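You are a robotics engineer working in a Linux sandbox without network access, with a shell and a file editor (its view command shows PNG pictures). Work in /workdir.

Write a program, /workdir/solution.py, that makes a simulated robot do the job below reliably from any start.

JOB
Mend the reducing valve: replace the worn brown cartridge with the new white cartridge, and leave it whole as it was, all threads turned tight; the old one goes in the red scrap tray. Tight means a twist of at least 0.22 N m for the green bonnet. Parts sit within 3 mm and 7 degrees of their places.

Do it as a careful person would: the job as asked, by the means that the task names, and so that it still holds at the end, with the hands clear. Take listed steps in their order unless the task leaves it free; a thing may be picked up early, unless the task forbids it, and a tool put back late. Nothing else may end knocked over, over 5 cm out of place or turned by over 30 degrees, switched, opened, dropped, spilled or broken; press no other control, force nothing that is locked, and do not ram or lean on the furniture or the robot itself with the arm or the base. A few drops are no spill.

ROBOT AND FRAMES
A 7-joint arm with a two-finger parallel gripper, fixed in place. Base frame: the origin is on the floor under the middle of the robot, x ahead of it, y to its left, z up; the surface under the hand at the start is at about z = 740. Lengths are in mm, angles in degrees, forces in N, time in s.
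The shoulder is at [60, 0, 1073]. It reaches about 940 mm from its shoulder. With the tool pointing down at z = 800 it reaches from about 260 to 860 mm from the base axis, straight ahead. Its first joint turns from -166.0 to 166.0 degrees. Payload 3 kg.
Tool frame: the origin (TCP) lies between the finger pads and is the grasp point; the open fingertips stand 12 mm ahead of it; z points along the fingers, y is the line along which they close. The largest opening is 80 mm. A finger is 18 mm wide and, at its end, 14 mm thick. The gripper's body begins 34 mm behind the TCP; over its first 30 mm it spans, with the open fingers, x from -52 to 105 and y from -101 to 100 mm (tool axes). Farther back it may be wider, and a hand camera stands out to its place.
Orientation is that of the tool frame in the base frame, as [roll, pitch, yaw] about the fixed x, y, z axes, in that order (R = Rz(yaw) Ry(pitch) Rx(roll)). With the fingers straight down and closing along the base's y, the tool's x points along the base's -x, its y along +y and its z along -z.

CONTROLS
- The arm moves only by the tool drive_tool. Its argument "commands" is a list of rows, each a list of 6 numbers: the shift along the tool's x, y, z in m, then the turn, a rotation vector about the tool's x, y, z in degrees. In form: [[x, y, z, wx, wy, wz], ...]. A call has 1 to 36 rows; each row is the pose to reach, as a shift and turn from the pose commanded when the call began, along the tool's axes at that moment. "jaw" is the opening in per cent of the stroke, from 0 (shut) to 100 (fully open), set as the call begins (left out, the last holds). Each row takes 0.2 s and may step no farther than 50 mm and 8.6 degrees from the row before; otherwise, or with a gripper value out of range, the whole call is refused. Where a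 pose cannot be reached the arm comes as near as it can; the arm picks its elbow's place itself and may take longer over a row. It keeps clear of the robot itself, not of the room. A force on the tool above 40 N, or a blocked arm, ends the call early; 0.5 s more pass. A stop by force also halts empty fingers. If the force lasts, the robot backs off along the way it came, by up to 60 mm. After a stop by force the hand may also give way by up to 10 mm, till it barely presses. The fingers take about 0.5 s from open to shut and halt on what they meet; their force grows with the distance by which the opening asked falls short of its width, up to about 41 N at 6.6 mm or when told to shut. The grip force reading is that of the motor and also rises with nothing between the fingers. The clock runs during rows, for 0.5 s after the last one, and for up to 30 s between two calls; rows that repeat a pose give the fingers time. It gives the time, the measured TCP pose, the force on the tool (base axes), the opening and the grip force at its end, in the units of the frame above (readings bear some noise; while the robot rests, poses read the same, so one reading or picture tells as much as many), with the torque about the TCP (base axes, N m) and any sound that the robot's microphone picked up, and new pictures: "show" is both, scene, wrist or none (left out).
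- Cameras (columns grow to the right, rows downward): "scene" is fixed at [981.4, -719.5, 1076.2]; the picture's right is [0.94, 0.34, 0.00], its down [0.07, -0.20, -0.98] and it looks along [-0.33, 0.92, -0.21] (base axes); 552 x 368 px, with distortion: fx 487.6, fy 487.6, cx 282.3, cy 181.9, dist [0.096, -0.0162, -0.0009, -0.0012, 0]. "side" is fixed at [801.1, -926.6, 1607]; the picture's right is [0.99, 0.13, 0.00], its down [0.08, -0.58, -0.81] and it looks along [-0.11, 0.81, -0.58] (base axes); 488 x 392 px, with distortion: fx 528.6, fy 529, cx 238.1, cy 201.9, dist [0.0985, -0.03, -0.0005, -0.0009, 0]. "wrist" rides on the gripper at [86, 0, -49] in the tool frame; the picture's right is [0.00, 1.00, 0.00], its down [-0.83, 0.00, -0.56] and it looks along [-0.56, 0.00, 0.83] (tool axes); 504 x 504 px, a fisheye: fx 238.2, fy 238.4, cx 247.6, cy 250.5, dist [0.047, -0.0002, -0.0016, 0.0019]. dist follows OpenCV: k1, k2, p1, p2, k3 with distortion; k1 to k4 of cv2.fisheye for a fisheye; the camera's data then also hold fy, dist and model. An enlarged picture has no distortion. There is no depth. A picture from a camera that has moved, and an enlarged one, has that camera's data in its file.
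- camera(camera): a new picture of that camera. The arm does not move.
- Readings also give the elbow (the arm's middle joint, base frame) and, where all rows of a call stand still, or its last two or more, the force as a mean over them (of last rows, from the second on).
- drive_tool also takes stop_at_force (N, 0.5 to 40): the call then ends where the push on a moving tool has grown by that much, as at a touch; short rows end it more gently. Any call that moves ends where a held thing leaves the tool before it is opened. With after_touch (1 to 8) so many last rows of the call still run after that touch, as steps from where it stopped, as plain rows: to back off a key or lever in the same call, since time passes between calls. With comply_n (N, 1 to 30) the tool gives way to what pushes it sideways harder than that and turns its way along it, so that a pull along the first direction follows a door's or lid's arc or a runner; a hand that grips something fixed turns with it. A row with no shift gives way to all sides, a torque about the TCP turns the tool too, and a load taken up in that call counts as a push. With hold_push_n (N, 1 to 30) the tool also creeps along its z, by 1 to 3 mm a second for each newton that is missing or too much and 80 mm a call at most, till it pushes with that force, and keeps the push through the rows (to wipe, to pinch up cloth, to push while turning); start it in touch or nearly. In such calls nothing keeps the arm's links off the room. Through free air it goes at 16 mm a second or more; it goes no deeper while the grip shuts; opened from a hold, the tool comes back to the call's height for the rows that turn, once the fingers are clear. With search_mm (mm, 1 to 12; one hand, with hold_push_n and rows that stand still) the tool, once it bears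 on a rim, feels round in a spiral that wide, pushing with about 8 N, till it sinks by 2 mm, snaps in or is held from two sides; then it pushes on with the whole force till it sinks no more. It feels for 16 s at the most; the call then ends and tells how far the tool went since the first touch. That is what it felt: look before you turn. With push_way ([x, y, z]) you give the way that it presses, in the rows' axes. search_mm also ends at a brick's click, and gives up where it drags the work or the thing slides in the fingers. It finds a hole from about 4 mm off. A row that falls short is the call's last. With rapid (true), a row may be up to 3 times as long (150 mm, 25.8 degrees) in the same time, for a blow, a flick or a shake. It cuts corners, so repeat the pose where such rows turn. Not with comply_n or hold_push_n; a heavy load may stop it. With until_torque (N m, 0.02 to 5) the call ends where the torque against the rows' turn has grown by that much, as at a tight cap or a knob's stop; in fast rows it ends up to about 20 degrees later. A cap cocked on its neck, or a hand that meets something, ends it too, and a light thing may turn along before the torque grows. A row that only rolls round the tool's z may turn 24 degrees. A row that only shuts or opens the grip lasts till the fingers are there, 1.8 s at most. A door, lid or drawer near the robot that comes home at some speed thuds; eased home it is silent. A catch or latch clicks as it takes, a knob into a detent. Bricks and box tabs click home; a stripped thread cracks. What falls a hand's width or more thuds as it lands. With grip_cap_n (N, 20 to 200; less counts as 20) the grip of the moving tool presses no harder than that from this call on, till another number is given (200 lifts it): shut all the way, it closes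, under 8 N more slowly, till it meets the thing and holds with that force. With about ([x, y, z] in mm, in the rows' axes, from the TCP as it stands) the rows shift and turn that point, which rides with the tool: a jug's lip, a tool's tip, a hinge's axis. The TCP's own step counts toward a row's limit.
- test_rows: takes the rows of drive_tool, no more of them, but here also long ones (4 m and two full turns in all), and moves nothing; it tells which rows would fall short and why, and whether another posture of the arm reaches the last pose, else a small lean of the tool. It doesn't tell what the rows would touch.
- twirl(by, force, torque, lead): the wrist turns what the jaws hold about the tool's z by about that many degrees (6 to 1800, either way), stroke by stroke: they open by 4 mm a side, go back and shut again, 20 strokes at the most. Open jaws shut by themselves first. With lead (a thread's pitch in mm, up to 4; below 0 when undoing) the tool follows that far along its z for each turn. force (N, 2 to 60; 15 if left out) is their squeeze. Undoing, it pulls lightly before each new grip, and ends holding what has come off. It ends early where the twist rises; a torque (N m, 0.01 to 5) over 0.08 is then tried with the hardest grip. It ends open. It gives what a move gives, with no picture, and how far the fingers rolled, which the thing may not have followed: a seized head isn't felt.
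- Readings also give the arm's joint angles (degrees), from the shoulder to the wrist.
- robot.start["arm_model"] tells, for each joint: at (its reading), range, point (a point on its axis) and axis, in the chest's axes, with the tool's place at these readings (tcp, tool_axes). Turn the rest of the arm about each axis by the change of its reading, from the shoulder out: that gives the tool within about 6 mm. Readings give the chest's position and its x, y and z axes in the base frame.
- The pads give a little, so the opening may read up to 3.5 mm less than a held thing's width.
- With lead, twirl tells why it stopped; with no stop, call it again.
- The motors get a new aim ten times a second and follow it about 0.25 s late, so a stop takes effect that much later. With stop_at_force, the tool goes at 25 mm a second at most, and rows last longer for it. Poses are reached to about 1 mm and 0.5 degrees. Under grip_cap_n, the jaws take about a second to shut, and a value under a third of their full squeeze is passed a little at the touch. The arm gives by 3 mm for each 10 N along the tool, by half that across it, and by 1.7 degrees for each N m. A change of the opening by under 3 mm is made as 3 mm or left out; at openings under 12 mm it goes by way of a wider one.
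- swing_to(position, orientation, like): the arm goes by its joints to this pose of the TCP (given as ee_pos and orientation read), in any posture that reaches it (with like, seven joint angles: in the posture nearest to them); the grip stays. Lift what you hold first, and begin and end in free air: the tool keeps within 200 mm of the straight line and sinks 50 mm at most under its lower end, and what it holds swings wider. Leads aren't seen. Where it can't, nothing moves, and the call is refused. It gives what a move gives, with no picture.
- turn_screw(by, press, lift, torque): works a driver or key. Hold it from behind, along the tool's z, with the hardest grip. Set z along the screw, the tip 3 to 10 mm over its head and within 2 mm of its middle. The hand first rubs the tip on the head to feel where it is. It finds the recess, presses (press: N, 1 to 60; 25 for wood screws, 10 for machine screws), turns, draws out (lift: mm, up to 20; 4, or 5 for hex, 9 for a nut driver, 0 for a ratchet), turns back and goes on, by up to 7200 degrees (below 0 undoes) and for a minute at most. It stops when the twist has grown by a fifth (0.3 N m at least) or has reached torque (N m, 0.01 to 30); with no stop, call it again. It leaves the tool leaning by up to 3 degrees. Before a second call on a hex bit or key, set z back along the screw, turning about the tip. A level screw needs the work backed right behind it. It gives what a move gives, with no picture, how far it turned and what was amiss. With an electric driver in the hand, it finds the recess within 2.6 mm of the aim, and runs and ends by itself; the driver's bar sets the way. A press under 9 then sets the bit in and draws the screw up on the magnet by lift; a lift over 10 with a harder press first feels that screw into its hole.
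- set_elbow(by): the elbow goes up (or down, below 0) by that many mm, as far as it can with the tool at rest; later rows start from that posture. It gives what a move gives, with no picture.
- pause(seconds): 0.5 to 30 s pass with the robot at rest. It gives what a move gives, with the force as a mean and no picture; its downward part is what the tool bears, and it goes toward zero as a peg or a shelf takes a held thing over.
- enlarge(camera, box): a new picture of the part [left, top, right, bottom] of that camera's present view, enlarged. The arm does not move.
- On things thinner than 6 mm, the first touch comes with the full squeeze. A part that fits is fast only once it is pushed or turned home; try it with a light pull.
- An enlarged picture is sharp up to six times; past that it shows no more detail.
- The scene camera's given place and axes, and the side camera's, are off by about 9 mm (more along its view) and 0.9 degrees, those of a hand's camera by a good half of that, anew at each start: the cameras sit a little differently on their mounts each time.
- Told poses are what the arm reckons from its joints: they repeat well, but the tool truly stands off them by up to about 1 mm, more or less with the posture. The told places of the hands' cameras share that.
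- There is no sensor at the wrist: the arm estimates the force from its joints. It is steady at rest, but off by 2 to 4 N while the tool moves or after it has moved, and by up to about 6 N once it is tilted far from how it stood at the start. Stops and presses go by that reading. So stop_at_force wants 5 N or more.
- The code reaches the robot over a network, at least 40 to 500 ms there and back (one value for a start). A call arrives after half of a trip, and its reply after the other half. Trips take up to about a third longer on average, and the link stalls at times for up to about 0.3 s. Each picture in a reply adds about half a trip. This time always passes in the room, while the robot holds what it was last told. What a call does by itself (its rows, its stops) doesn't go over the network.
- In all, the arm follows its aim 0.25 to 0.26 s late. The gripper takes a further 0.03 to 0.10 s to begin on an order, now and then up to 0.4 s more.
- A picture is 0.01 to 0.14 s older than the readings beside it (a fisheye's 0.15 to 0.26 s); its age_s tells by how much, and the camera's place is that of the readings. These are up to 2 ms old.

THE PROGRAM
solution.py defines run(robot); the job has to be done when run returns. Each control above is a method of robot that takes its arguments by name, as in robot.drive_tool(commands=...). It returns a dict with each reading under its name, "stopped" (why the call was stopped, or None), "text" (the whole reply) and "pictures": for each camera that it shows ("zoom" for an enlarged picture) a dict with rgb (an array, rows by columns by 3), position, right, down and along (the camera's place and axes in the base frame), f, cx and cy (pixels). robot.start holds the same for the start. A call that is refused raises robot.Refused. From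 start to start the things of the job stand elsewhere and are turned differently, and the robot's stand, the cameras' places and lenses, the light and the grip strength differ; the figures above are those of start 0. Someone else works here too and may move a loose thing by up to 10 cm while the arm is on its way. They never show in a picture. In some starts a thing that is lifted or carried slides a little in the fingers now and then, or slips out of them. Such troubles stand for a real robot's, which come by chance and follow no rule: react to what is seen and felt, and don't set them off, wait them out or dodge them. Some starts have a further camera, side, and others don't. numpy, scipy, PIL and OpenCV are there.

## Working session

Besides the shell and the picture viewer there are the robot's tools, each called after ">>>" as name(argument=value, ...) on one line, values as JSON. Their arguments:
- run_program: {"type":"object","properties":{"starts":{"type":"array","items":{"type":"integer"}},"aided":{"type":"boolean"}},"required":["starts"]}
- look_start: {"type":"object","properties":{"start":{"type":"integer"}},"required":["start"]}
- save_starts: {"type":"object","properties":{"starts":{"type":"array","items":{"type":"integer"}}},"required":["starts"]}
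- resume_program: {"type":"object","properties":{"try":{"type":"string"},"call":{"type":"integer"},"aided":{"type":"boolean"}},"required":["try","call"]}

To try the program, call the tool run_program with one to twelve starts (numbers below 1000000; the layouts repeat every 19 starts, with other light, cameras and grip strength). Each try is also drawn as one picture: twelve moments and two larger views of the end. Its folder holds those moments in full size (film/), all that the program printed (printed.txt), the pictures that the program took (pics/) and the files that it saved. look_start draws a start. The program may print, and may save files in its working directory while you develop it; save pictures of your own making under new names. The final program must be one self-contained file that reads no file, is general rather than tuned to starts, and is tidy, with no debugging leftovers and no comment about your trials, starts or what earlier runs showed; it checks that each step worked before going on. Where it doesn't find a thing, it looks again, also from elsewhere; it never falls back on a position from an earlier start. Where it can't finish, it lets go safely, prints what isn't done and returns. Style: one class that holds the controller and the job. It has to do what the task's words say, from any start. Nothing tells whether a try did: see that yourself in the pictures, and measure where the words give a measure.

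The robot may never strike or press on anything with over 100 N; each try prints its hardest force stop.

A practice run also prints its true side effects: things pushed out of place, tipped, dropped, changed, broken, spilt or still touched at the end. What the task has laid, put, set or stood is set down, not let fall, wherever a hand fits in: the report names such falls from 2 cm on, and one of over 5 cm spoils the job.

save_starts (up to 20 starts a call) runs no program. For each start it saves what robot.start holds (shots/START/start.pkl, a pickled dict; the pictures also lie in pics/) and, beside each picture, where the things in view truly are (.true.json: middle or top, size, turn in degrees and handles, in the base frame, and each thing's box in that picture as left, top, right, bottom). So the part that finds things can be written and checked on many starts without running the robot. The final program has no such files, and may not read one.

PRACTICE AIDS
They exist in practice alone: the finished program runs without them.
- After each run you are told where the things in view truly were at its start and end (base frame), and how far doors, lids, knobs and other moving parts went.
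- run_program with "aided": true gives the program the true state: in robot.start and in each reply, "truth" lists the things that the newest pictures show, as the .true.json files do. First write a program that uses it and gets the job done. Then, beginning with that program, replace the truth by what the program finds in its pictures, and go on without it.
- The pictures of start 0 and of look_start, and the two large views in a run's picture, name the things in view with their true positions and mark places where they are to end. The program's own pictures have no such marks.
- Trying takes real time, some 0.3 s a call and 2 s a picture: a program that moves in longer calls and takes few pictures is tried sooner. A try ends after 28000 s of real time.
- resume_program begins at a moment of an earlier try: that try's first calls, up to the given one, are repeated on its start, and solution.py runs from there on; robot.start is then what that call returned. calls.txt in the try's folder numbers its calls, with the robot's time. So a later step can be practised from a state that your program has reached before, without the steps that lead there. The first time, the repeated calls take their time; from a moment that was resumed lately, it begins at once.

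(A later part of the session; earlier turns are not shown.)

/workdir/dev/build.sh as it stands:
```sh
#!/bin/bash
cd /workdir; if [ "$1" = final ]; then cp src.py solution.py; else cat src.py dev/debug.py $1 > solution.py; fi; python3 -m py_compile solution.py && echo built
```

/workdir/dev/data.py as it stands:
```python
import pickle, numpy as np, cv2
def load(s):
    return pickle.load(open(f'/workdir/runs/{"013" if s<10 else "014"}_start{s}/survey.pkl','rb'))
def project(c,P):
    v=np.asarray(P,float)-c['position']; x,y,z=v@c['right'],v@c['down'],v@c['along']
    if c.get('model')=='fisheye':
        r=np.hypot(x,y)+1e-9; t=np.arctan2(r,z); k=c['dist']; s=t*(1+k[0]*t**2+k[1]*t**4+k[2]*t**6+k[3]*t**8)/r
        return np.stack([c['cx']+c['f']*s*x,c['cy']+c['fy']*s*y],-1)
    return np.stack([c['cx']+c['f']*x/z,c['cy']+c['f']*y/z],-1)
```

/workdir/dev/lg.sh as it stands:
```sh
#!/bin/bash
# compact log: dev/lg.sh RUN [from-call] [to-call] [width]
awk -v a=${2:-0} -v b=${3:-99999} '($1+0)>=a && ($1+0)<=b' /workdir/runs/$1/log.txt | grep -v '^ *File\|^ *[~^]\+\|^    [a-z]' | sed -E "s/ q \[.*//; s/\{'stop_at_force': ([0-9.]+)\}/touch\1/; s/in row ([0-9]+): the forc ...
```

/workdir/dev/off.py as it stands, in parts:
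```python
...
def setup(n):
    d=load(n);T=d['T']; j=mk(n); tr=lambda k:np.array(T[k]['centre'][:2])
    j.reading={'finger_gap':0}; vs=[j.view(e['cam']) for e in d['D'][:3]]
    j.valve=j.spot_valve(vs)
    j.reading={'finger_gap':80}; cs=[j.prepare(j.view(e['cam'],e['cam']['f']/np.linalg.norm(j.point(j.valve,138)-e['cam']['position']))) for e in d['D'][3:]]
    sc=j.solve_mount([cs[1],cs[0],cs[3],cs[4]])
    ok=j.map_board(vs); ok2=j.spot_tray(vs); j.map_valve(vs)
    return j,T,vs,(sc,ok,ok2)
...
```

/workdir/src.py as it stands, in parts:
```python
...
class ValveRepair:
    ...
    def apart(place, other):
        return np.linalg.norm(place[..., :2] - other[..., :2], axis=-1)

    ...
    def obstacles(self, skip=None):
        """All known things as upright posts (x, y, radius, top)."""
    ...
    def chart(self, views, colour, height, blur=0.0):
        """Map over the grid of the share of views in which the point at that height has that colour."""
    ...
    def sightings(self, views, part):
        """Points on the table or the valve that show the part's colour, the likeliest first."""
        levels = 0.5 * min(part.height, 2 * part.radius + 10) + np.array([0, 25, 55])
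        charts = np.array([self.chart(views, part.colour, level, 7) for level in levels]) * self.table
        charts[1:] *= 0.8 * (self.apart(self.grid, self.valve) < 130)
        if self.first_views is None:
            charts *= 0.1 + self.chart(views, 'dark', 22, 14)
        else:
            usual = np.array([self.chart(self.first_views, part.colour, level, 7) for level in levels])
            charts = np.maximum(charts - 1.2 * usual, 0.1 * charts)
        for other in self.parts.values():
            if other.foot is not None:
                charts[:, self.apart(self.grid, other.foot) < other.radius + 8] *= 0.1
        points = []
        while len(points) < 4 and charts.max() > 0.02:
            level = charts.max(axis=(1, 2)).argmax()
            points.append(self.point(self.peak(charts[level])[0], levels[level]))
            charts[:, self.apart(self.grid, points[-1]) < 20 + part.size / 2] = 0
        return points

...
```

View /workdir/pics/m2.png

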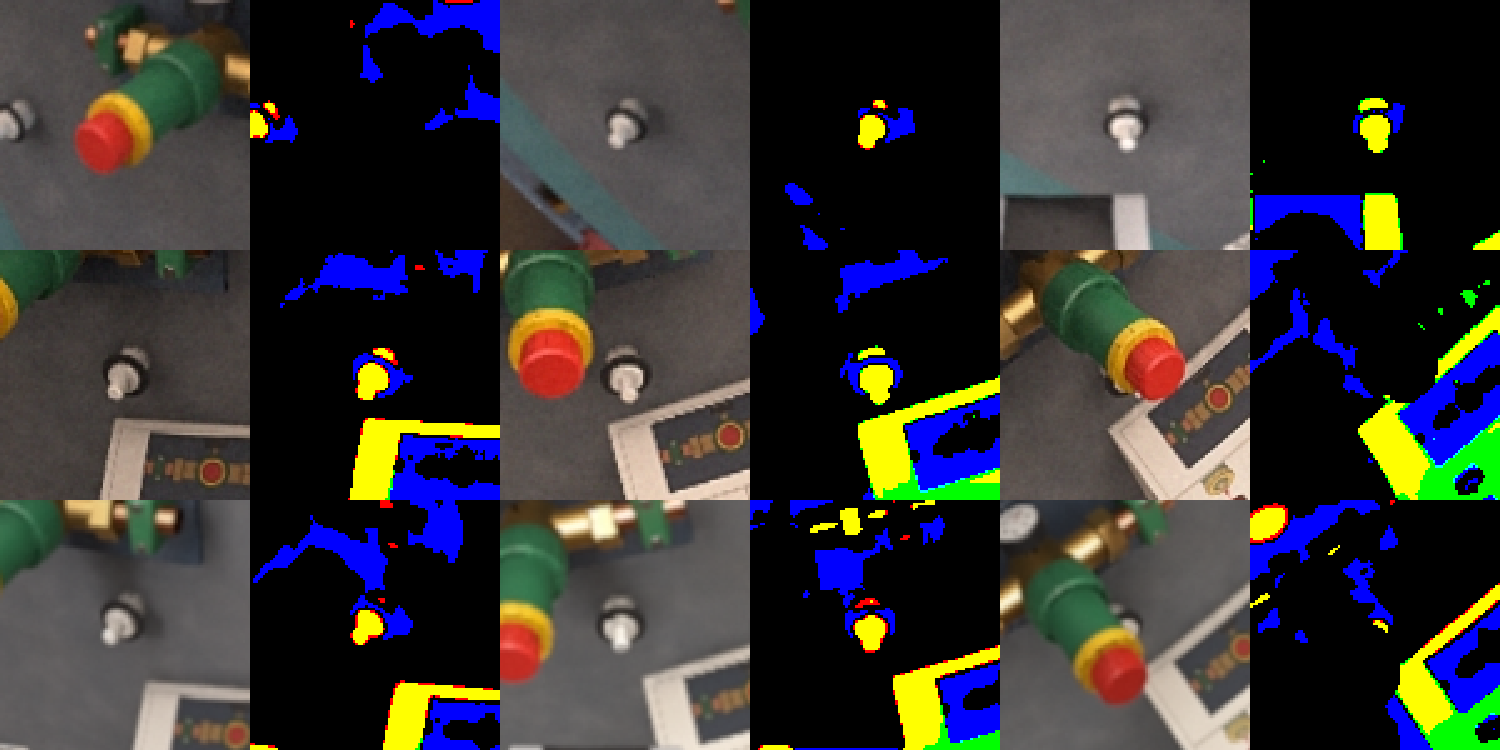

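View /workdir/pics/m.png

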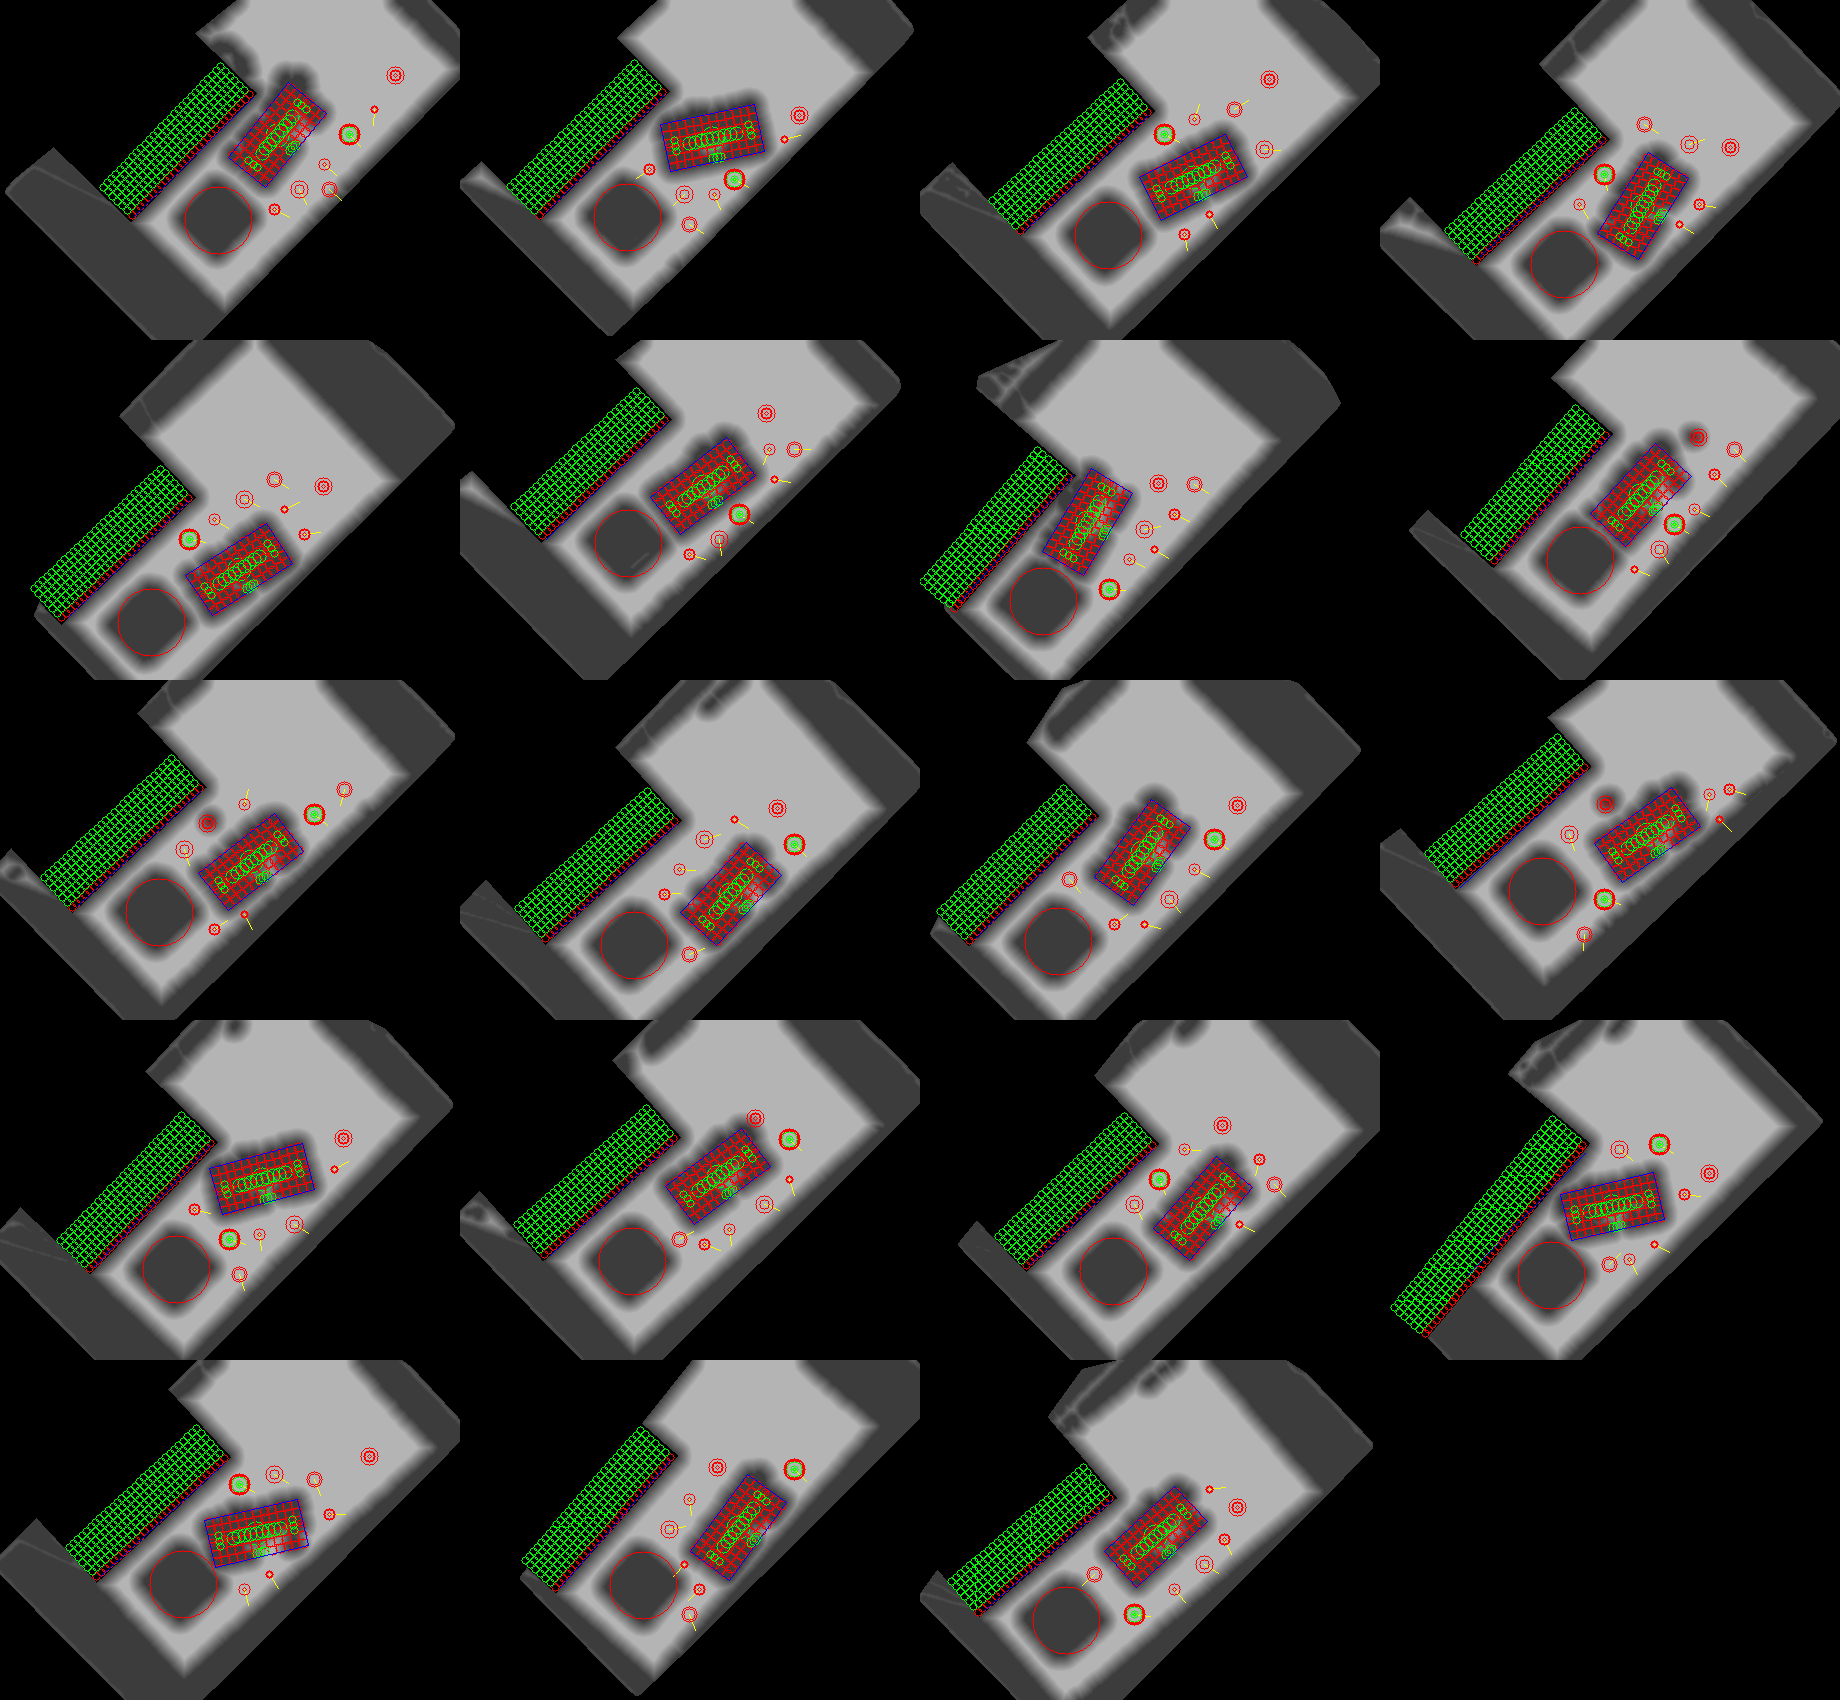

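```bash
cd /workdir; python3 - <<'EOF'
s=open('src.py').read()
old=s[s.index("        if self.first_views is None:\n            charts *= 0.1"):s.index("        points = []\n        while len(points) < 4")]
new='''        known = [(*other.foot[:2], other.radius) for other in self.parts.values() if other.foot is not None]
        if self.first_views is None:
            charts *= 0.1 + self.chart(views, 'dark', 22, 14)
            known = self.obstacles()[:, :3]
        else:
            usual = np.array([self.chart(self.first_views, part.colour, level, 7) for level in levels])
            charts = np.maximum(charts - 1.2 * usual, 0.1 * charts)
        charts[:, np.any([self.apart(self.grid, np.array(post)) < post[2] + 8 for post in known] + [~self.table], 0)] *= 0.1
'''
new=new.replace("        charts[:, np.any([self.apart(self.grid, np.array(post)) < post[2] + 8 for post in known] + [~self.table], 0)] *= 0.1\n","""        taken = np.zeros_like(self.table)
        for post in np.array(known):
            taken |= self.apart(self.grid, post) < post[2] + 8
        charts[:, taken] *= 0.1
""")
s=s.replace(old,new).replace("levels = 0.5 * min(part.height, 2 * part.radius + 10) +","levels = 0.6 * min(part.height, 2 * part.radius + 10) +")
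open('src.py','w').write(s)
EOF
cd dev; cat > t1.py <<'EOF'
from off import *
for n in range(19):
    j,T,vs,_=setup(n); c=np.array(T['white cartridge']['centre'])
    t0=time.time(); S=j.sightings(vs,j.parts['new']); print(n,[s-c for s in S][:2],round(time.time()-t0,1))
EOF
python3 t1.py; cd ..; dev/build.sh
```

```text
0 [array([0. , 5.5, 5.2]), array([137.5, -92. ,   5.2])] 2.4
1 [array([-4.5,  3. ,  5.2]), array([ 258. , -204.5,    5.2])] 2.7
2 [array([-5. ,  2.5,  5.2]), array([-310. ,  527.5,    5.2])] 2.7
3 [array([-2.5,  7. ,  5.2]), array([-205. ,  532. ,    5.2])] 2.5
4 [array([-5.5,  0. ,  5.2]), array([-250.5,  547.5,    5.2])] 2.5
5 [array([-7.5, -3. ,  5.2]), array([-155. ,  374.5,    5.2])] 2.4
6 [array([-7. ,  2. ,  5.2]), array([-219.5,  407. ,    5.2])] 2.5
7 [array([-4.5,  8.5,  5.2]), array([-242. ,  426. ,    5.2])] 2.6
8 [array([-1. , -5. ,  5.2]), array([-136. ,  235. ,    5.2])] 2.6
9 [array([-4. ,  4. ,  5.2]), array([-251.5,  474. ,    5.2])] 2.6
10 [array([-2.5,  2.5,  5.2]), array([-167.5,  477.5,    5.2])] 2.6
11 [array([-5.5, -3.5,  5.2]), array([159.5,  89. ,   5.2])] 2.5
12 [array([-5.5,  5. ,  5.2]), array([-245.5,  535. ,    5.2])] 2.4
13 [array([-5.5, -1. ,  5.2]), array([-270.5,  424. ,    5.2])] 2.6
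14 [array([-6. ,  2. ,  5.2]), array([-273.5,  387. ,    5.2])] 2.6
15 [array([-7. , -1. ,  5.2]), array([-84.5, 424. ,   5.2])] 2.9
16 [array([-5.5,  3. ,  5.2]), array([-48. , 383. ,   5.2])] 2.5
17 [array([-10. ,   2.5,   5.2]), array([-20. , 135. ,   5.2])] 2.5
18 [array([-5. ,  2.5,  5.2]), array([-190. ,  542.5,    5.2])] 2.4
built
```

>>> run_program(starts=[2,4,5,6,0,8], aided=true)

```text
start 2: the program ran to its end; ended at 759 s after 363 calls; force stops 0; side effects: none; picture: runs/026_start2/film.png
truly, at the start (base frame, mm): reducing valve body middle [657.0, 166.0, 788.0], turned -63.0 degrees; white cartridge middle [900.0, -25.0, 775.0], turned -78.0 degrees; yellow scale ring middle [657.0, 166.0, 898.0], turned -63.0 degrees; green bonnet middle [657.0, 166.0, 864.0], turned -63.0 degrees; red setting knob middle [657.0, 166.0, 913.0], turned -63.0 degrees; red scrap tray top [505.0, 376.0, 753.0], turned -47.0 degrees
truly, at the end (base frame, mm): reducing valve body middle [658.0, 166.0, 788.0], turned -63.0 degrees; white cartridge middle [658.0, 166.0, 829.0], turned -45.0 degrees; yellow scale ring middle [657.0, 166.0, 898.0], turned -63.0 degrees; green bonnet middle [658.0, 166.0, 864.0], turned -132.0 degrees; red setting knob middle [658.0, 166.0, 913.0], turned -63.0 degrees; worn brown cartridge middle [506.0, 378.0, 779.0], turned -39.0 degrees; red scrap tray top [505.0, 376.0, 753.0], turned -47.0 degrees; grey kitting board middle [759.0, 245.0, 744.0], turned -47.0 degrees; red scrap tray middle [505.0, 376.0, 764.0], turned -47.0 degrees; leaflet middle [738.0, 499.0, 882.0], turned -47.0 degrees
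Done: the new cartridge is in, the valve is whole and tight, and the worn one is in the tray.

start 4: the program ran to its end; ended at 1050 s after 486 calls; force stops 0; side effects: none; picture: runs/026_start4/film.png
truly, at the start (base frame, mm): reducing valve body middle [526.0, 252.0, 788.0], turned -57.0 degrees; white cartridge middle [733.0, 40.0, 775.0], turned 176.0 degrees; yellow scale ring middle [526.0, 252.0, 898.0], turned -57.0 degrees; green bonnet middle [526.0, 252.0, 864.0], turned -57.0 degrees; red setting knob middle [526.0, 252.0, 913.0], turned -57.0 degrees; red scrap tray top [390.0, 468.0, 753.0], turned -46.0 degrees; red scrap tray middle [390.0, 468.0, 764.0], turned -46.0 degrees
truly, at the end (base frame, mm): reducing valve body middle [526.0, 252.0, 788.0], turned -57.0 degrees; white cartridge middle [525.0, 252.0, 830.0], turned -155.0 degrees; blue slip ring middle [524.0, 253.0, 836.0], turned -57.0 degrees; steel spring middle [664.0, 70.0, 767.0], turned -12.0 degrees; brass spring cup middle [613.0, 88.0, 759.0], turned -31.0 degrees; yellow scale ring middle [688.0, 238.0, 753.0], turned -70.0 degrees; green bonnet middle [599.0, 376.0, 798.0], turned -124.0 degrees; red setting knob middle [651.0, 313.0, 759.0], turned -72.0 degrees; worn brown cartridge middle [390.0, 468.0, 779.0], turned -31.0 degrees; red scrap tray top [390.0, 468.0, 753.0], turned -46.0 degrees; grey kitting board middle [646.0, 340.0, 744.0], turned -46.0 degrees; red scrap tray middle [390.0, 468.0, 764.0], turned -46.0 degrees; leaflet middle [621.0, 594.0, 882.0], turned -46.0 degrees
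Setback: the spring is not at its place.
Setback: the fingers missed the spring.
Setback: the fingers missed the spring.
Setback: the fingers missed the spring.
Setback: the fingers missed the spring.
Setback: the fingers missed the spring.
Setback: the fingers missed the spring.
Setback: the fingers missed the spring.
Setback: the fingers missed the spring.
Setback: the fingers missed the spring.
Setback: the fingers missed the spring.
Setback: the fingers missed the spring.
Setback: the fingers missed the spring.
Setback: the fingers missed the spring.
Setback: the fingers missed the spring.
Not done, as the fingers missed the spring. Not yet in place: spring, spring cup, bonnet, scale ring, setting knob.

start 5: the program ran to its end; ended at 828 s after 374 calls; force stops 0; side effects: none; picture: runs/026_start5/film.png
truly, at the start (base frame, mm): reducing valve body middle [734.0, 242.0, 788.0], turned -52.0 degrees; white cartridge middle [915.0, 83.0, 775.0], turned -20.0 degrees; yellow scale ring middle [734.0, 242.0, 898.0], turned -52.0 degrees; green bonnet middle [734.0, 242.0, 864.0], turned -52.0 degrees; red setting knob middle [734.0, 242.0, 913.0], turned -52.0 degrees; red scrap tray top [585.0, 426.0, 753.0], turned -46.0 degrees; red scrap tray middle [585.0, 426.0, 764.0], turned -46.0 degrees
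truly, at the end (base frame, mm): reducing valve body middle [734.0, 242.0, 788.0], turned -52.0 degrees; white cartridge middle [734.0, 242.0, 829.0], turned 23.0 degrees; yellow scale ring middle [734.0, 242.0, 898.0], turned -42.0 degrees; green bonnet middle [734.0, 242.0, 864.0], turned -120.0 degrees; red setting knob middle [734.0, 242.0, 913.0], turned -171.0 degrees; worn brown cartridge middle [585.0, 428.0, 779.0], turned -33.0 degrees; red scrap tray top [585.0, 426.0, 753.0], turned -46.0 degrees; grey kitting board middle [840.0, 295.0, 744.0], turned -46.0 degrees; red scrap tray middle [585.0, 426.0, 764.0], turned -46.0 degrees; leaflet middle [817.0, 550.0, 882.0], turned -46.0 degrees
Done: the new cartridge is in, the valve is whole and tight, and the worn one is in the tray.

start 6: the program ran to its end; ended at 1001 s after 444 calls; force stops 0; side effects: none; picture: runs/026_start6/film.png
truly, at the start (base frame, mm): reducing valve body middle [644.0, 431.0, 788.0], turned -31.0 degrees; white cartridge middle [742.0, 253.0, 775.0], turned 8.0 degrees; yellow scale ring middle [644.0, 431.0, 898.0], turned -31.0 degrees; green bonnet middle [644.0, 431.0, 864.0], turned -31.0 degrees; red setting knob middle [644.0, 431.0, 913.0], turned -31.0 degrees; red scrap tray top [447.0, 537.0, 753.0], turned -42.0 degrees; red scrap tray middle [447.0, 537.0, 764.0], turned -42.0 degrees
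truly, at the end (base frame, mm): reducing valve body middle [644.0, 431.0, 788.0], turned -31.0 degrees; white cartridge middle [645.0, 432.0, 829.0], turned -19.0 degrees; yellow scale ring middle [644.0, 432.0, 898.0], turned -23.0 degrees; green bonnet middle [644.0, 431.0, 864.0], turned -86.0 degrees; red setting knob middle [644.0, 431.0, 913.0], turned -31.0 degrees; worn brown cartridge middle [448.0, 540.0, 779.0], turned -10.0 degrees; red scrap tray top [447.0, 537.0, 753.0], turned -43.0 degrees; grey kitting board middle [710.0, 425.0, 744.0], turned -42.0 degrees; leaflet middle [670.0, 677.0, 882.0], turned -42.0 degrees; red scrap tray middle [447.0, 537.0, 764.0], turned -43.0 degrees
Setback: the new cartridge slipped.
Setback: the arm was stopped on its way.
Setback: the arm was stopped on its way.
Setback: the arm was stopped on its way.
Setback: the arm was stopped on its way.
Setback: the arm was stopped on its way.
Setback: the fingers missed the new cartridge.
Setback: the fingers missed the new cartridge.
Done: the new cartridge is in, the valve is whole and tight, and the worn one is in the tray.

start 0: the program ran to its end; ended at 871 s after 426 calls; force stops 0; side effects: none; picture: runs/026_start0/film.png
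truly, at the start (base frame, mm): reducing valve body middle [762.0, 157.0, 788.0], turned -39.0 degrees; white cartridge middle [910.0, -138.0, 775.0], turned -7.0 degrees; yellow scale ring middle [762.0, 157.0, 898.0], turned -39.0 degrees; green bonnet middle [762.0, 157.0, 864.0], turned -39.0 degrees; red setting knob middle [762.0, 157.0, 913.0], turned -39.0 degrees; red scrap tray top [547.0, 301.0, 753.0], turned -45.0 degrees; red scrap tray middle [547.0, 301.0, 764.0], turned -45.0 degrees
truly, at the end (base frame, mm): reducing valve body middle [762.0, 156.0, 788.0], turned -39.0 degrees; white cartridge middle [762.0, 156.0, 829.0], turned 60.0 degrees; yellow scale ring middle [762.0, 157.0, 898.0], turned -40.0 degrees; green bonnet middle [762.0, 156.0, 864.0], turned -62.0 degrees; red setting knob middle [762.0, 156.0, 913.0], turned -39.0 degrees; worn brown cartridge middle [551.0, 303.0, 779.0], turned -20.0 degrees; red scrap tray top [547.0, 301.0, 753.0], turned -45.0 degrees; grey kitting board middle [806.0, 179.0, 744.0], turned -45.0 degrees; leaflet middle [776.0, 432.0, 882.0], turned -45.0 degrees; red scrap tray middle [547.0, 301.0, 764.0], turned -45.0 degrees
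Done: the new cartridge is in, the valve is whole and tight, and the worn one is in the tray.

start 8: the program ran to its end; ended at 834 s after 387 calls; force stops 0; side effects: none; picture: runs/026_start8/film.png
truly, at the start (base frame, mm): reducing valve body middle [644.0, 222.0, 788.0], turned -52.0 degrees; white cartridge middle [741.0, 330.0, 775.0], turned -82.0 degrees; yellow scale ring middle [644.0, 222.0, 898.0], turned -52.0 degrees; green bonnet middle [644.0, 222.0, 864.0], turned -52.0 degrees; red setting knob middle [644.0, 222.0, 913.0], turned -52.0 degrees; red scrap tray top [514.0, 448.0, 753.0], turned -47.0 degrees; red scrap tray middle [514.0, 448.0, 764.0], turned -47.0 degrees
truly, at the end (base frame, mm): reducing valve body middle [644.0, 222.0, 788.0], turned -52.0 degrees; white cartridge middle [645.0, 222.0, 829.0], turned -88.0 degrees; yellow scale ring middle [644.0, 221.0, 898.0], turned -52.0 degrees; green bonnet middle [644.0, 222.0, 864.0], turned -129.0 degrees; red setting knob middle [644.0, 222.0, 913.0], turned 128.0 degrees; worn brown cartridge middle [515.0, 450.0, 779.0], turned -28.0 degrees; red scrap tray top [514.0, 448.0, 753.0], turned -47.0 degrees; grey kitting board middle [767.0, 315.0, 744.0], turned -47.0 degrees; red scrap tray middle [514.0, 448.0, 764.0], turned -47.0 degrees; leaflet middle [748.0, 569.0, 882.0], turned -47.0 degrees
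Setback: the spring cup is not at its place.
Done: the new cartridge is in, the valve is whole and tight, and the worn one is in the tray.
```

```bash
cd /workdir; grep -n "END" runs/026_*/log.txt; dev/lg.sh 026_start4 0 330 210 | grep -v "stroke\|grip bonnet" | head -150
```

```text
runs/026_start0/log.txt:269:426  871 END real 1139 cpu 61
runs/026_start2/log.txt:242:363  759 END real 973 cpu 20
runs/026_start4/log.txt:283:486 1050 END real 1128 cpu 82
runs/026_start5/log.txt:244:374  828 END real 1022 cpu 19
runs/026_start6/log.txt:299:444 1001 END real 1228 cpu 55
runs/026_start8/log.txt:257:387  834 END real 1061 cpu 26
 15 26 mount [ -1. -1.6 -10.7 0.6 0.1 0.3] True score 0.65 true [526. 252. 749.] tilt 0 ERR [-0.5 -0.9 0. ]
 17 34 drive touch7.0 16 [525.5, 250.4, 935.1] [-180.0, 0.0, -106.5] F [-1.5, -1.1, 1.5] M [0.21, -0.02, 0.11] gap 0.0 23.0 r11 
 18 36 calibrated True floor 749.1
 18 36 FIND new
 18 36 sightings new [727.5 40. 780.3] [482.5 590. 780.3] [572.5 492.5 780.3] [640. 417.5 780.3] true [733. 40. 749.] tilt 0
 18 36 EXAMINE new [727.5 40. 780.3]
 24 51 pose new at [727.5 40. 780.3] -> [732.7 39.3 749.1] slope 0 head 130 score 0.75 true [733. 40. 749.] tilt 0 ERR [-0.3 -0.7 0.1] cpu 0.5
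 24 51 PULL_OFF knob
 26 58 locate body 1 [525.7 250.9 749.1] shift [ 0.2 -0.2 -0. ] score 0.67 true [526. 252. 749.] tilt 0 ERR [-0.3 -1.1 0.1]
 26 58 PICK knob
 27 60 take knob [525.5 251.1 916.6] yaw 73 lean 0
 31 66 grip knob True 32.9 32.2 F [-0.6, -0.3, -0.8] off [-0.2 -0.2 0.4]
 31 66 holds [-0.2 13.9 0. ]
 32 70 drive {} 15 [526.0, 251.4, 939.2] [-180.0, -0.1, -106.7] F [-0.1, -0.6, -0.7] M [0.03, -0.01, 0.08] gap 32.9 31.9 ['heard: pop']
 33 71 PARK
 33 71 SET_DOWN [650. 312.5 749.1] 57.9 0.0
 35 79 drive touch7.0 15 [650.2, 312.6, 763.2] [179.9, 0.3, -122.1] F [-2.5, 0.1, 2.0] M [0.07, -0.23, 0.16] gap 32.9 31.8 r12 
 39 83 locate knob 1 [650.7 312.2 749.1] shift [ 0.7 -0.3 0. ] score 0.80 true [651. 313. 749.] tilt 0 ERR [-0.3 -0.8 0.1]
 39 83 PULL_OFF scale
 41 87 locate body 1 [525.8 251.4 749.1] shift [0.3 0.4 0. ] score 0.70 true [526. 252. 749.] tilt 0 ERR [-0.2 -0.6 0.1]
 41 87 PICK scale
 42 89 take scale [525.5 251.1 906.6] yaw 73 lean 0
 45 94 grip scale True 45.3 31.8 F [0.6, 0.2, 1.5] off [-0.4 0.5 0. ]
 45 94 holds [ 0.4 13.5 0. ]
 47 99 PARK
 47 99 SET_DOWN [687.5 237.5 749.1] 65.7 0.0
 49 107 drive touch7.0 15 [687.7, 237.5, 762.0] [180.0, 0.0, -114.4] F [-1.3, -1.7, 1.5] M [0.28, -0.13, -0.02] gap 45.0 30.5 r13 
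 53 112 locate scale 1 [687.7 237.2 749.1] shift [ 0.2 -0.3 -0. ] score 0.83 true [688. 238. 749.] tilt 0 ERR [-0.3 -0.8 0.1]
 53 112 PULL_OFF bonnet
 55 116 locate body 1 [526. 252.1 749.1] shift [0.6 1. 0. ] score 0.57 true [526. 252. 749.] tilt 0 ERR [0. 0.1 0.1]
 55 116 PICK bonnet
 56 117 take bonnet [525.5 251.1 883.1] yaw 73 lean 0
 60 125 holds [-0.3 68.4 0. ]
 92 200 PARK
 92 200 SET_DOWN [600. 375. 749.1] 79.8 0.0
 94 209 drive touch7.0 15 [598.8, 375.6, 816.7] [179.9, 0.1, -100.2] F [-2.2, 1.1, 1.0] M [-0.14, -0.18, 0.19] gap 43.7 31.9 r13 
 98 214 locate bonnet 1 [599. 375.4 749.1] shift [-1. 0.4 0. ] score 0.70 true [599. 376. 749.] tilt 0 ERR [-0. -0.6 0.1]
 98 214 PULL_OFF cup
100 217 locate body 1 [525.3 250.8 749.1] shift [-0.2 -1.1 0. ] score 0.54 true [526. 252. 749.] tilt 0 ERR [-0.7 -1.2 0.1]
100 217 PICK cup
101 218 take cup [525.5 252. 878.6] yaw 73 lean 0
105 225 grip cup True 31.9 32.6 F [0.0, 0.7, 0.7] off [ 0.1 0.2 -0.2]
105 225 holds [ 0.2 13.3 0. ]
107 229 PARK
107 229 SET_DOWN [612.5 87.5 749.1] 99.0 0.0
109 237 drive touch7.0 15 [612.7, 88.4, 762.1] [179.9, 0.1, -81.0] F [0.2, -0.5, -0.6] M [0.17, 0.05, 0.1] gap 31.9 32.1 r12 
113 242 locate cup 1 [613.1 87.1 749.1] shift [ 0.6 -0.4 0. ] score 0.80 true [613. 88. 749.] tilt 0 ERR [ 0.1 -0.9 0.1]
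113 242 PULL_OFF spring
115 246 locate body 1 [525.6 250.9 749.1] shift [ 0.1 -1.1 0. ] score 0.59 true [526. 252. 749.] tilt 0 ERR [-0.4 -1.1 0.1]
115 246 PICK spring
116 248 take spring [525.5 252. 864.1] yaw 73 lean 0
119 253 grip spring True 24.2 32.0 F [-1.2, 0.1, 0.0] off [0.3 0.1 0.2]
119 253 holds [ 0.2 29.2 0. ]
121 258 PARK
121 258 SET_DOWN [675. 137.5 749.1] 117.6 0.0
123 265 drive touch7.0 15 [675.8, 138.2, 778.3] [-179.9, 0.3, -62.5] F [-1.1, -1.7, 0.4] M [0.25, -0.08, 0.09] gap 24.8 32.4 r12 
127 270 locate spring 1 [676.2 136.8 749.1] shift [ 1.2 -0.7 -0. ] score 0.63 true [676. 137. 749.] tilt 0 ERR [ 0.2 -0.2 0.1]
127 270 PULL_OFF slip
129 274 locate body 1 [525.4 250.8 749.1] shift [-0.1 -1.1 -0. ] score 0.72 true [526. 252. 749.] tilt 0 ERR [-0.6 -1.2 0.1]
129 274 PICK slip
130 276 take slip [525.5 252. 843.6] yaw 73 lean 0
134 282 grip slip True 43.4 32.3 F [-0.3, -0.4, 1.1] off [-0.4 0.5 0.2]
134 282 holds [ 0.4 13.7 0. ]
136 288 PARK
136 288 SET_DOWN [762.5 287.5 749.1] 67.3 0.0
138 296 drive touch7.0 15 [762.3, 288.7, 762.7] [-179.7, 0.0, -112.7] F [0.1, -1.7, 1.0] M [0.09, 0.06, 0.13] gap 43.4 31.3 r13 
142 301 locate slip 1 [762.1 287.4 749.1] shift [-0.4 -0.1 0. ] score 0.79 true [762. 288. 749.] tilt 0 ERR [ 0.1 -0.6 0.1]
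142 301 PULL_OFF worn
144 305 locate body 1 [525.8 251.3 749.1] shift [ 0.3 -0.7 0. ] score 0.68 true [526. 252. 749.] tilt 0 ERR [-0.2 -0.7 0.1]
144 305 PICK worn
145 307 take worn [525.5 252. 851.1] yaw 73 lean 0
148 311 grip worn True 13.0 31.9 F [-0.3, -1.0, 1.2] off [-0.2 0.3 -0.4]
148 311 holds [ 0.3 47.6 0. ]
150 317 SCRAP
152 321 SET_DOWN [390. 467.5 753.1] 99.8 0.0
154 329 drive touch7.0 15 [389.8, 468.0, 800.4] [179.9, 0.1, -80.3] F [-0.5, -1.2, 1.7] M [0.07, 0.14, 0.12] gap 13.0 32.3 r12 
158 333 locate worn 1 [390. 467. 753.1] shift [ 0. -0.5 -0. ] score 0.74 true [390. 468. 753.] tilt 0 ERR [ 0. -1. 0.1]
158 333 PICK new
160 339 locate new 1 [732.6 39.6 749.1] shift [-0.1 0.3 -0. ] score 0.78 true [733. 40. 749.] tilt 0 ERR [-0.4 -0.4 0.1]
161 340 take new [732.6 39.6 797.1] yaw 48 lean 0
164 345 grip new True 13.0 31.6 F [-0.1, -0.9, 0.3] off [0. 0.7 0.8]
164 345 holds [ 0.5 48.8 0. ]
165 347 SEAT new
167 351 locate body 1 [525.7 250.8 749.1] shift [ 0.2 -1.2 0. ] score 0.52 true [526. 252. 749.] tilt 0 ERR [-0.3 -1.2 0.1]
168 351 hold new [ 0.5 48.8 0. ] -> [ 0.5 48. -0.1] score 0.44 gap 12.7 true [525. 253. 843.] tilt 0 ERR [-0.4 -1.1 0.6]
171 360 drive touch25 29 [526.5, 254.1, 851.6] [180.0, 0.1, -106.7] F [-0.4, 0.5, 1.4] M [0.12, -0.12, 0.11] gap 13.0 31.9 r27 
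172 361 FIND new
172 361 EXAMINE new [525.5 252. 829.1]
178 372 pose new at [525.5 252. 829.1] -> [525.3 250.4 805.2] slope 4 head 66 score 0.65 true [526. 253. 802.] tilt 4 ERR [ 0. -0.9 2.3] cpu 0.5
178 372 MEASURE_VALVE
178 372 locate body 3 [526.3 252.6 756.6] shift [0.8 0.6 7.5] score 0.25 true [526. 252. 749.] tilt 0 ERR [0.3 0.6 7.6]
178 372 SECURE new
178 372 PRESS new
180 381 drive touch28 22 [526.0, 251.9, 868.7] [180.0, -0.1, -106.6] F [-2.1, -2.5, 5.8] M [0.2, -0.03, 0.07] gap 0.0 24.4 r17 
182 386 drive touch35 21 [526.3, 252.3, 867.4] [180.0, -0.1, -106.6] F [0.7, -2.2, 1.1] M [0.04, -0.09, 0.02] gap 0.0 24.3 r18 
183 388 PICK slip
185 391 locate slip 1 [761.7 287.2 749.1] shift [-0.3 -0.2 -0. ] score 0.80 true [762. 288. 749.] tilt 0 ERR [-0.3 -0.8 0.1]
186 393 take slip [761.7 287.2 762.6] yaw 67 lean 0
190 400 grip slip True 43.4 32.2 F [0.1, -1.3, -0.3] off [ 0.4 0.3 -0. ]
190 400 holds [ 0.4 13.5 0. ]
191 402 SEAT slip
193 406 locate body 1 [525.9 251. 749.1] shift [ 0.4 -1. 0. ] score 0.45 true [526. 252. 749.] tilt 0 ERR [-0.1 -1. 0.1]
194 406 hold slip [ 0.4 13.5 0. ] -> [ 0.4 13. 0.2] score 0.43 gap 43.4 true [526. 253. 871.] tilt 1 ERR [-1.3 -0.9 0.6]
196 413 drive touch7 25 [526.4, 252.1, 843.8] [-180.0, 0.3, -106.5] F [-1.1, -1.0, 1.0] M [-0.08, -0.14, 0.14] gap 43.4 31.9 r24 
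197 414 FIND slip
197 414 EXAMINE slip [525.5 252. 835.1]
203 424 pose slip at [525.5 252. 835.1] -> [526.6 251.5 830.3] slope 0 head 108 score 0.63 true [527. 252. 830.] tilt 1 ERR [-0.4 -0.5 0.2] cpu 0.2
203 424 MEASURE_VALVE
203 424 locate body 3 [526.3 251.6 749.4] shift [ 0.8 -0.4 0.3] score 0.51 true [526. 252. 749.] tilt 0 ERR [ 0.3 -0.4 0.4]
203 424 SECURE slip
203 424 PICK spring
205 430 locate spring 1 [689.9 130.7 749.1] shift [13.7 -6. 0. ] score 0.07 true [664. 70. 749.] tilt 0 ERR [25.9 60.7 0.1]
205 430 !! in pick RuntimeError the spring is not at its place
205 430 FIND spring
205 430 EXAMINE spring [676.2 136.8 766.7]
211 440 pose spring at [676.2 136.8 766.7] -> [650.8 161.8 772.5] slope 45 head -73 score 0.13 true [664. 70. 749.] tilt 0 ERR [-9.4 79.9 15. ] cpu 2.0
211 440 SURVEY
218 457 sightings spring [530. 255. 824.5] [655. 62.5 769.5] [535. 310. 769.5] [562.5 235. 769.5] true [664. 70. 749.] tilt 0
218 457 EXAMINE spring [530. 255. 824.5]
224 472 pose spring at [530. 255. 824.5] -> [522.6 232.7 826.2] slope 59 head 71 score 0.30 true [664. 70. 749.] tilt 0 ERR [-136.5 177. 66.9] cpu 2.0
224 472 EXAMINE spring [526.3 251.6 852.8]
230 481 pose spring at [526.3 251.6 852.8] -> [525.4 263.6 816.3] slope 30 head -87 score 0.37 true [664. 70. 749.] tilt 0 ERR [-138.1 184.9 61.4] cpu 1.9
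230 481 MEASURE_VALVE
230 481 locate body 3 [526.2 251.6 749.3] shift [-0.1 -0. 0.2] score 0.64 true [526. 252. 749.] tilt 0 ERR [ 0.2 -0.4 0.3]
230 481 PICK spring
231 490 take spring [526.3 249.3 841.5] yaw 93 lean 28
233 496 drive touch7.0 22 [526.7, 247.7, 854.6] [179.9, 27.9, -86.8] F [-0.9, -5.4, 6.9] M [0.15, 0.03, 0.31] gap 39.7 3.3 r16 
235 500 !! in pick RuntimeError the fingers missed the spring
235 500 FIND spring
235 500 EXAMINE spring [525.9 254.9 831.6]
241 510 pose spring at [525.9 254.9 831.6] -> [508.2 246.3 827.4] slope 59 head 19 score 0.38 true [664. 70. 749.] tilt 0 ERR [-141.5 181.1 68.1] cpu 1.9
241 510 MEASURE_VALVE
241 510 locate body 3 [526.2 252.1 749.6] shift [-0. 0.5 0.5] score 0.57 true [526. 252. 749.] tilt 0 ERR [0.2 0.1 0.6]
241 510 PICK spring
242 517 take spring [531.8 254.2 842.2] yaw 19 lean -35
245 524 drive touch7.0 24 [531.4, 254.0, 854.8] [-179.8, -35.0, -161.5] F [0.0, -3.2, 1.6] M [0.07, 0.26, -0.26] gap 41.5 0.0 r17 
247 528 !! in pick RuntimeError the fingers missed the spring
247 528 FIND spring
247 528 EXAMINE spring [522.5 251.1 836.4]
253 538 pose spring at [522.5 251.1 836.4] -> [507.5 247.7 827.2] slope 59 head 14 score 0.37 true [664. 70. 749.] tilt 0 ERR [-141.8 181.4 67.9] cpu 1.9
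253 538 MEASURE_VALVE
253 538 locate body 3 [526. 252.1 749.6] shift [-0.2 0. 0.5] score 0.57 true [526. 252. 749.] tilt 0 ERR [0. 0.1 0.6]
253 538 PICK spring
254 543 take spring [531.6 253.9 841.9] yaw 194 lean 15
256 548 drive touch7.0 15 [531.9, 254.3, 852.8] [-180.0, 15.0, 14.4] F [-0.2, 0.3, 1.4] M [-0.12, 0.07, 0.12] gap 41.9 0.0 r10 
258 551 !! in pick RuntimeError the fingers missed the spring
258 551 FIND spring
258 551 EXAMINE spring [522.2 251.4 836.2]
264 560 pose spring at [522.2 251.4 836.2] -> [537.6 258.8 832. ] slope 47 head -136 score 0.34 true [664. 70. 749.] tilt 0 ERR [-135.7 179.8 74.2] cpu 1.9
264 560 SURVEY
```

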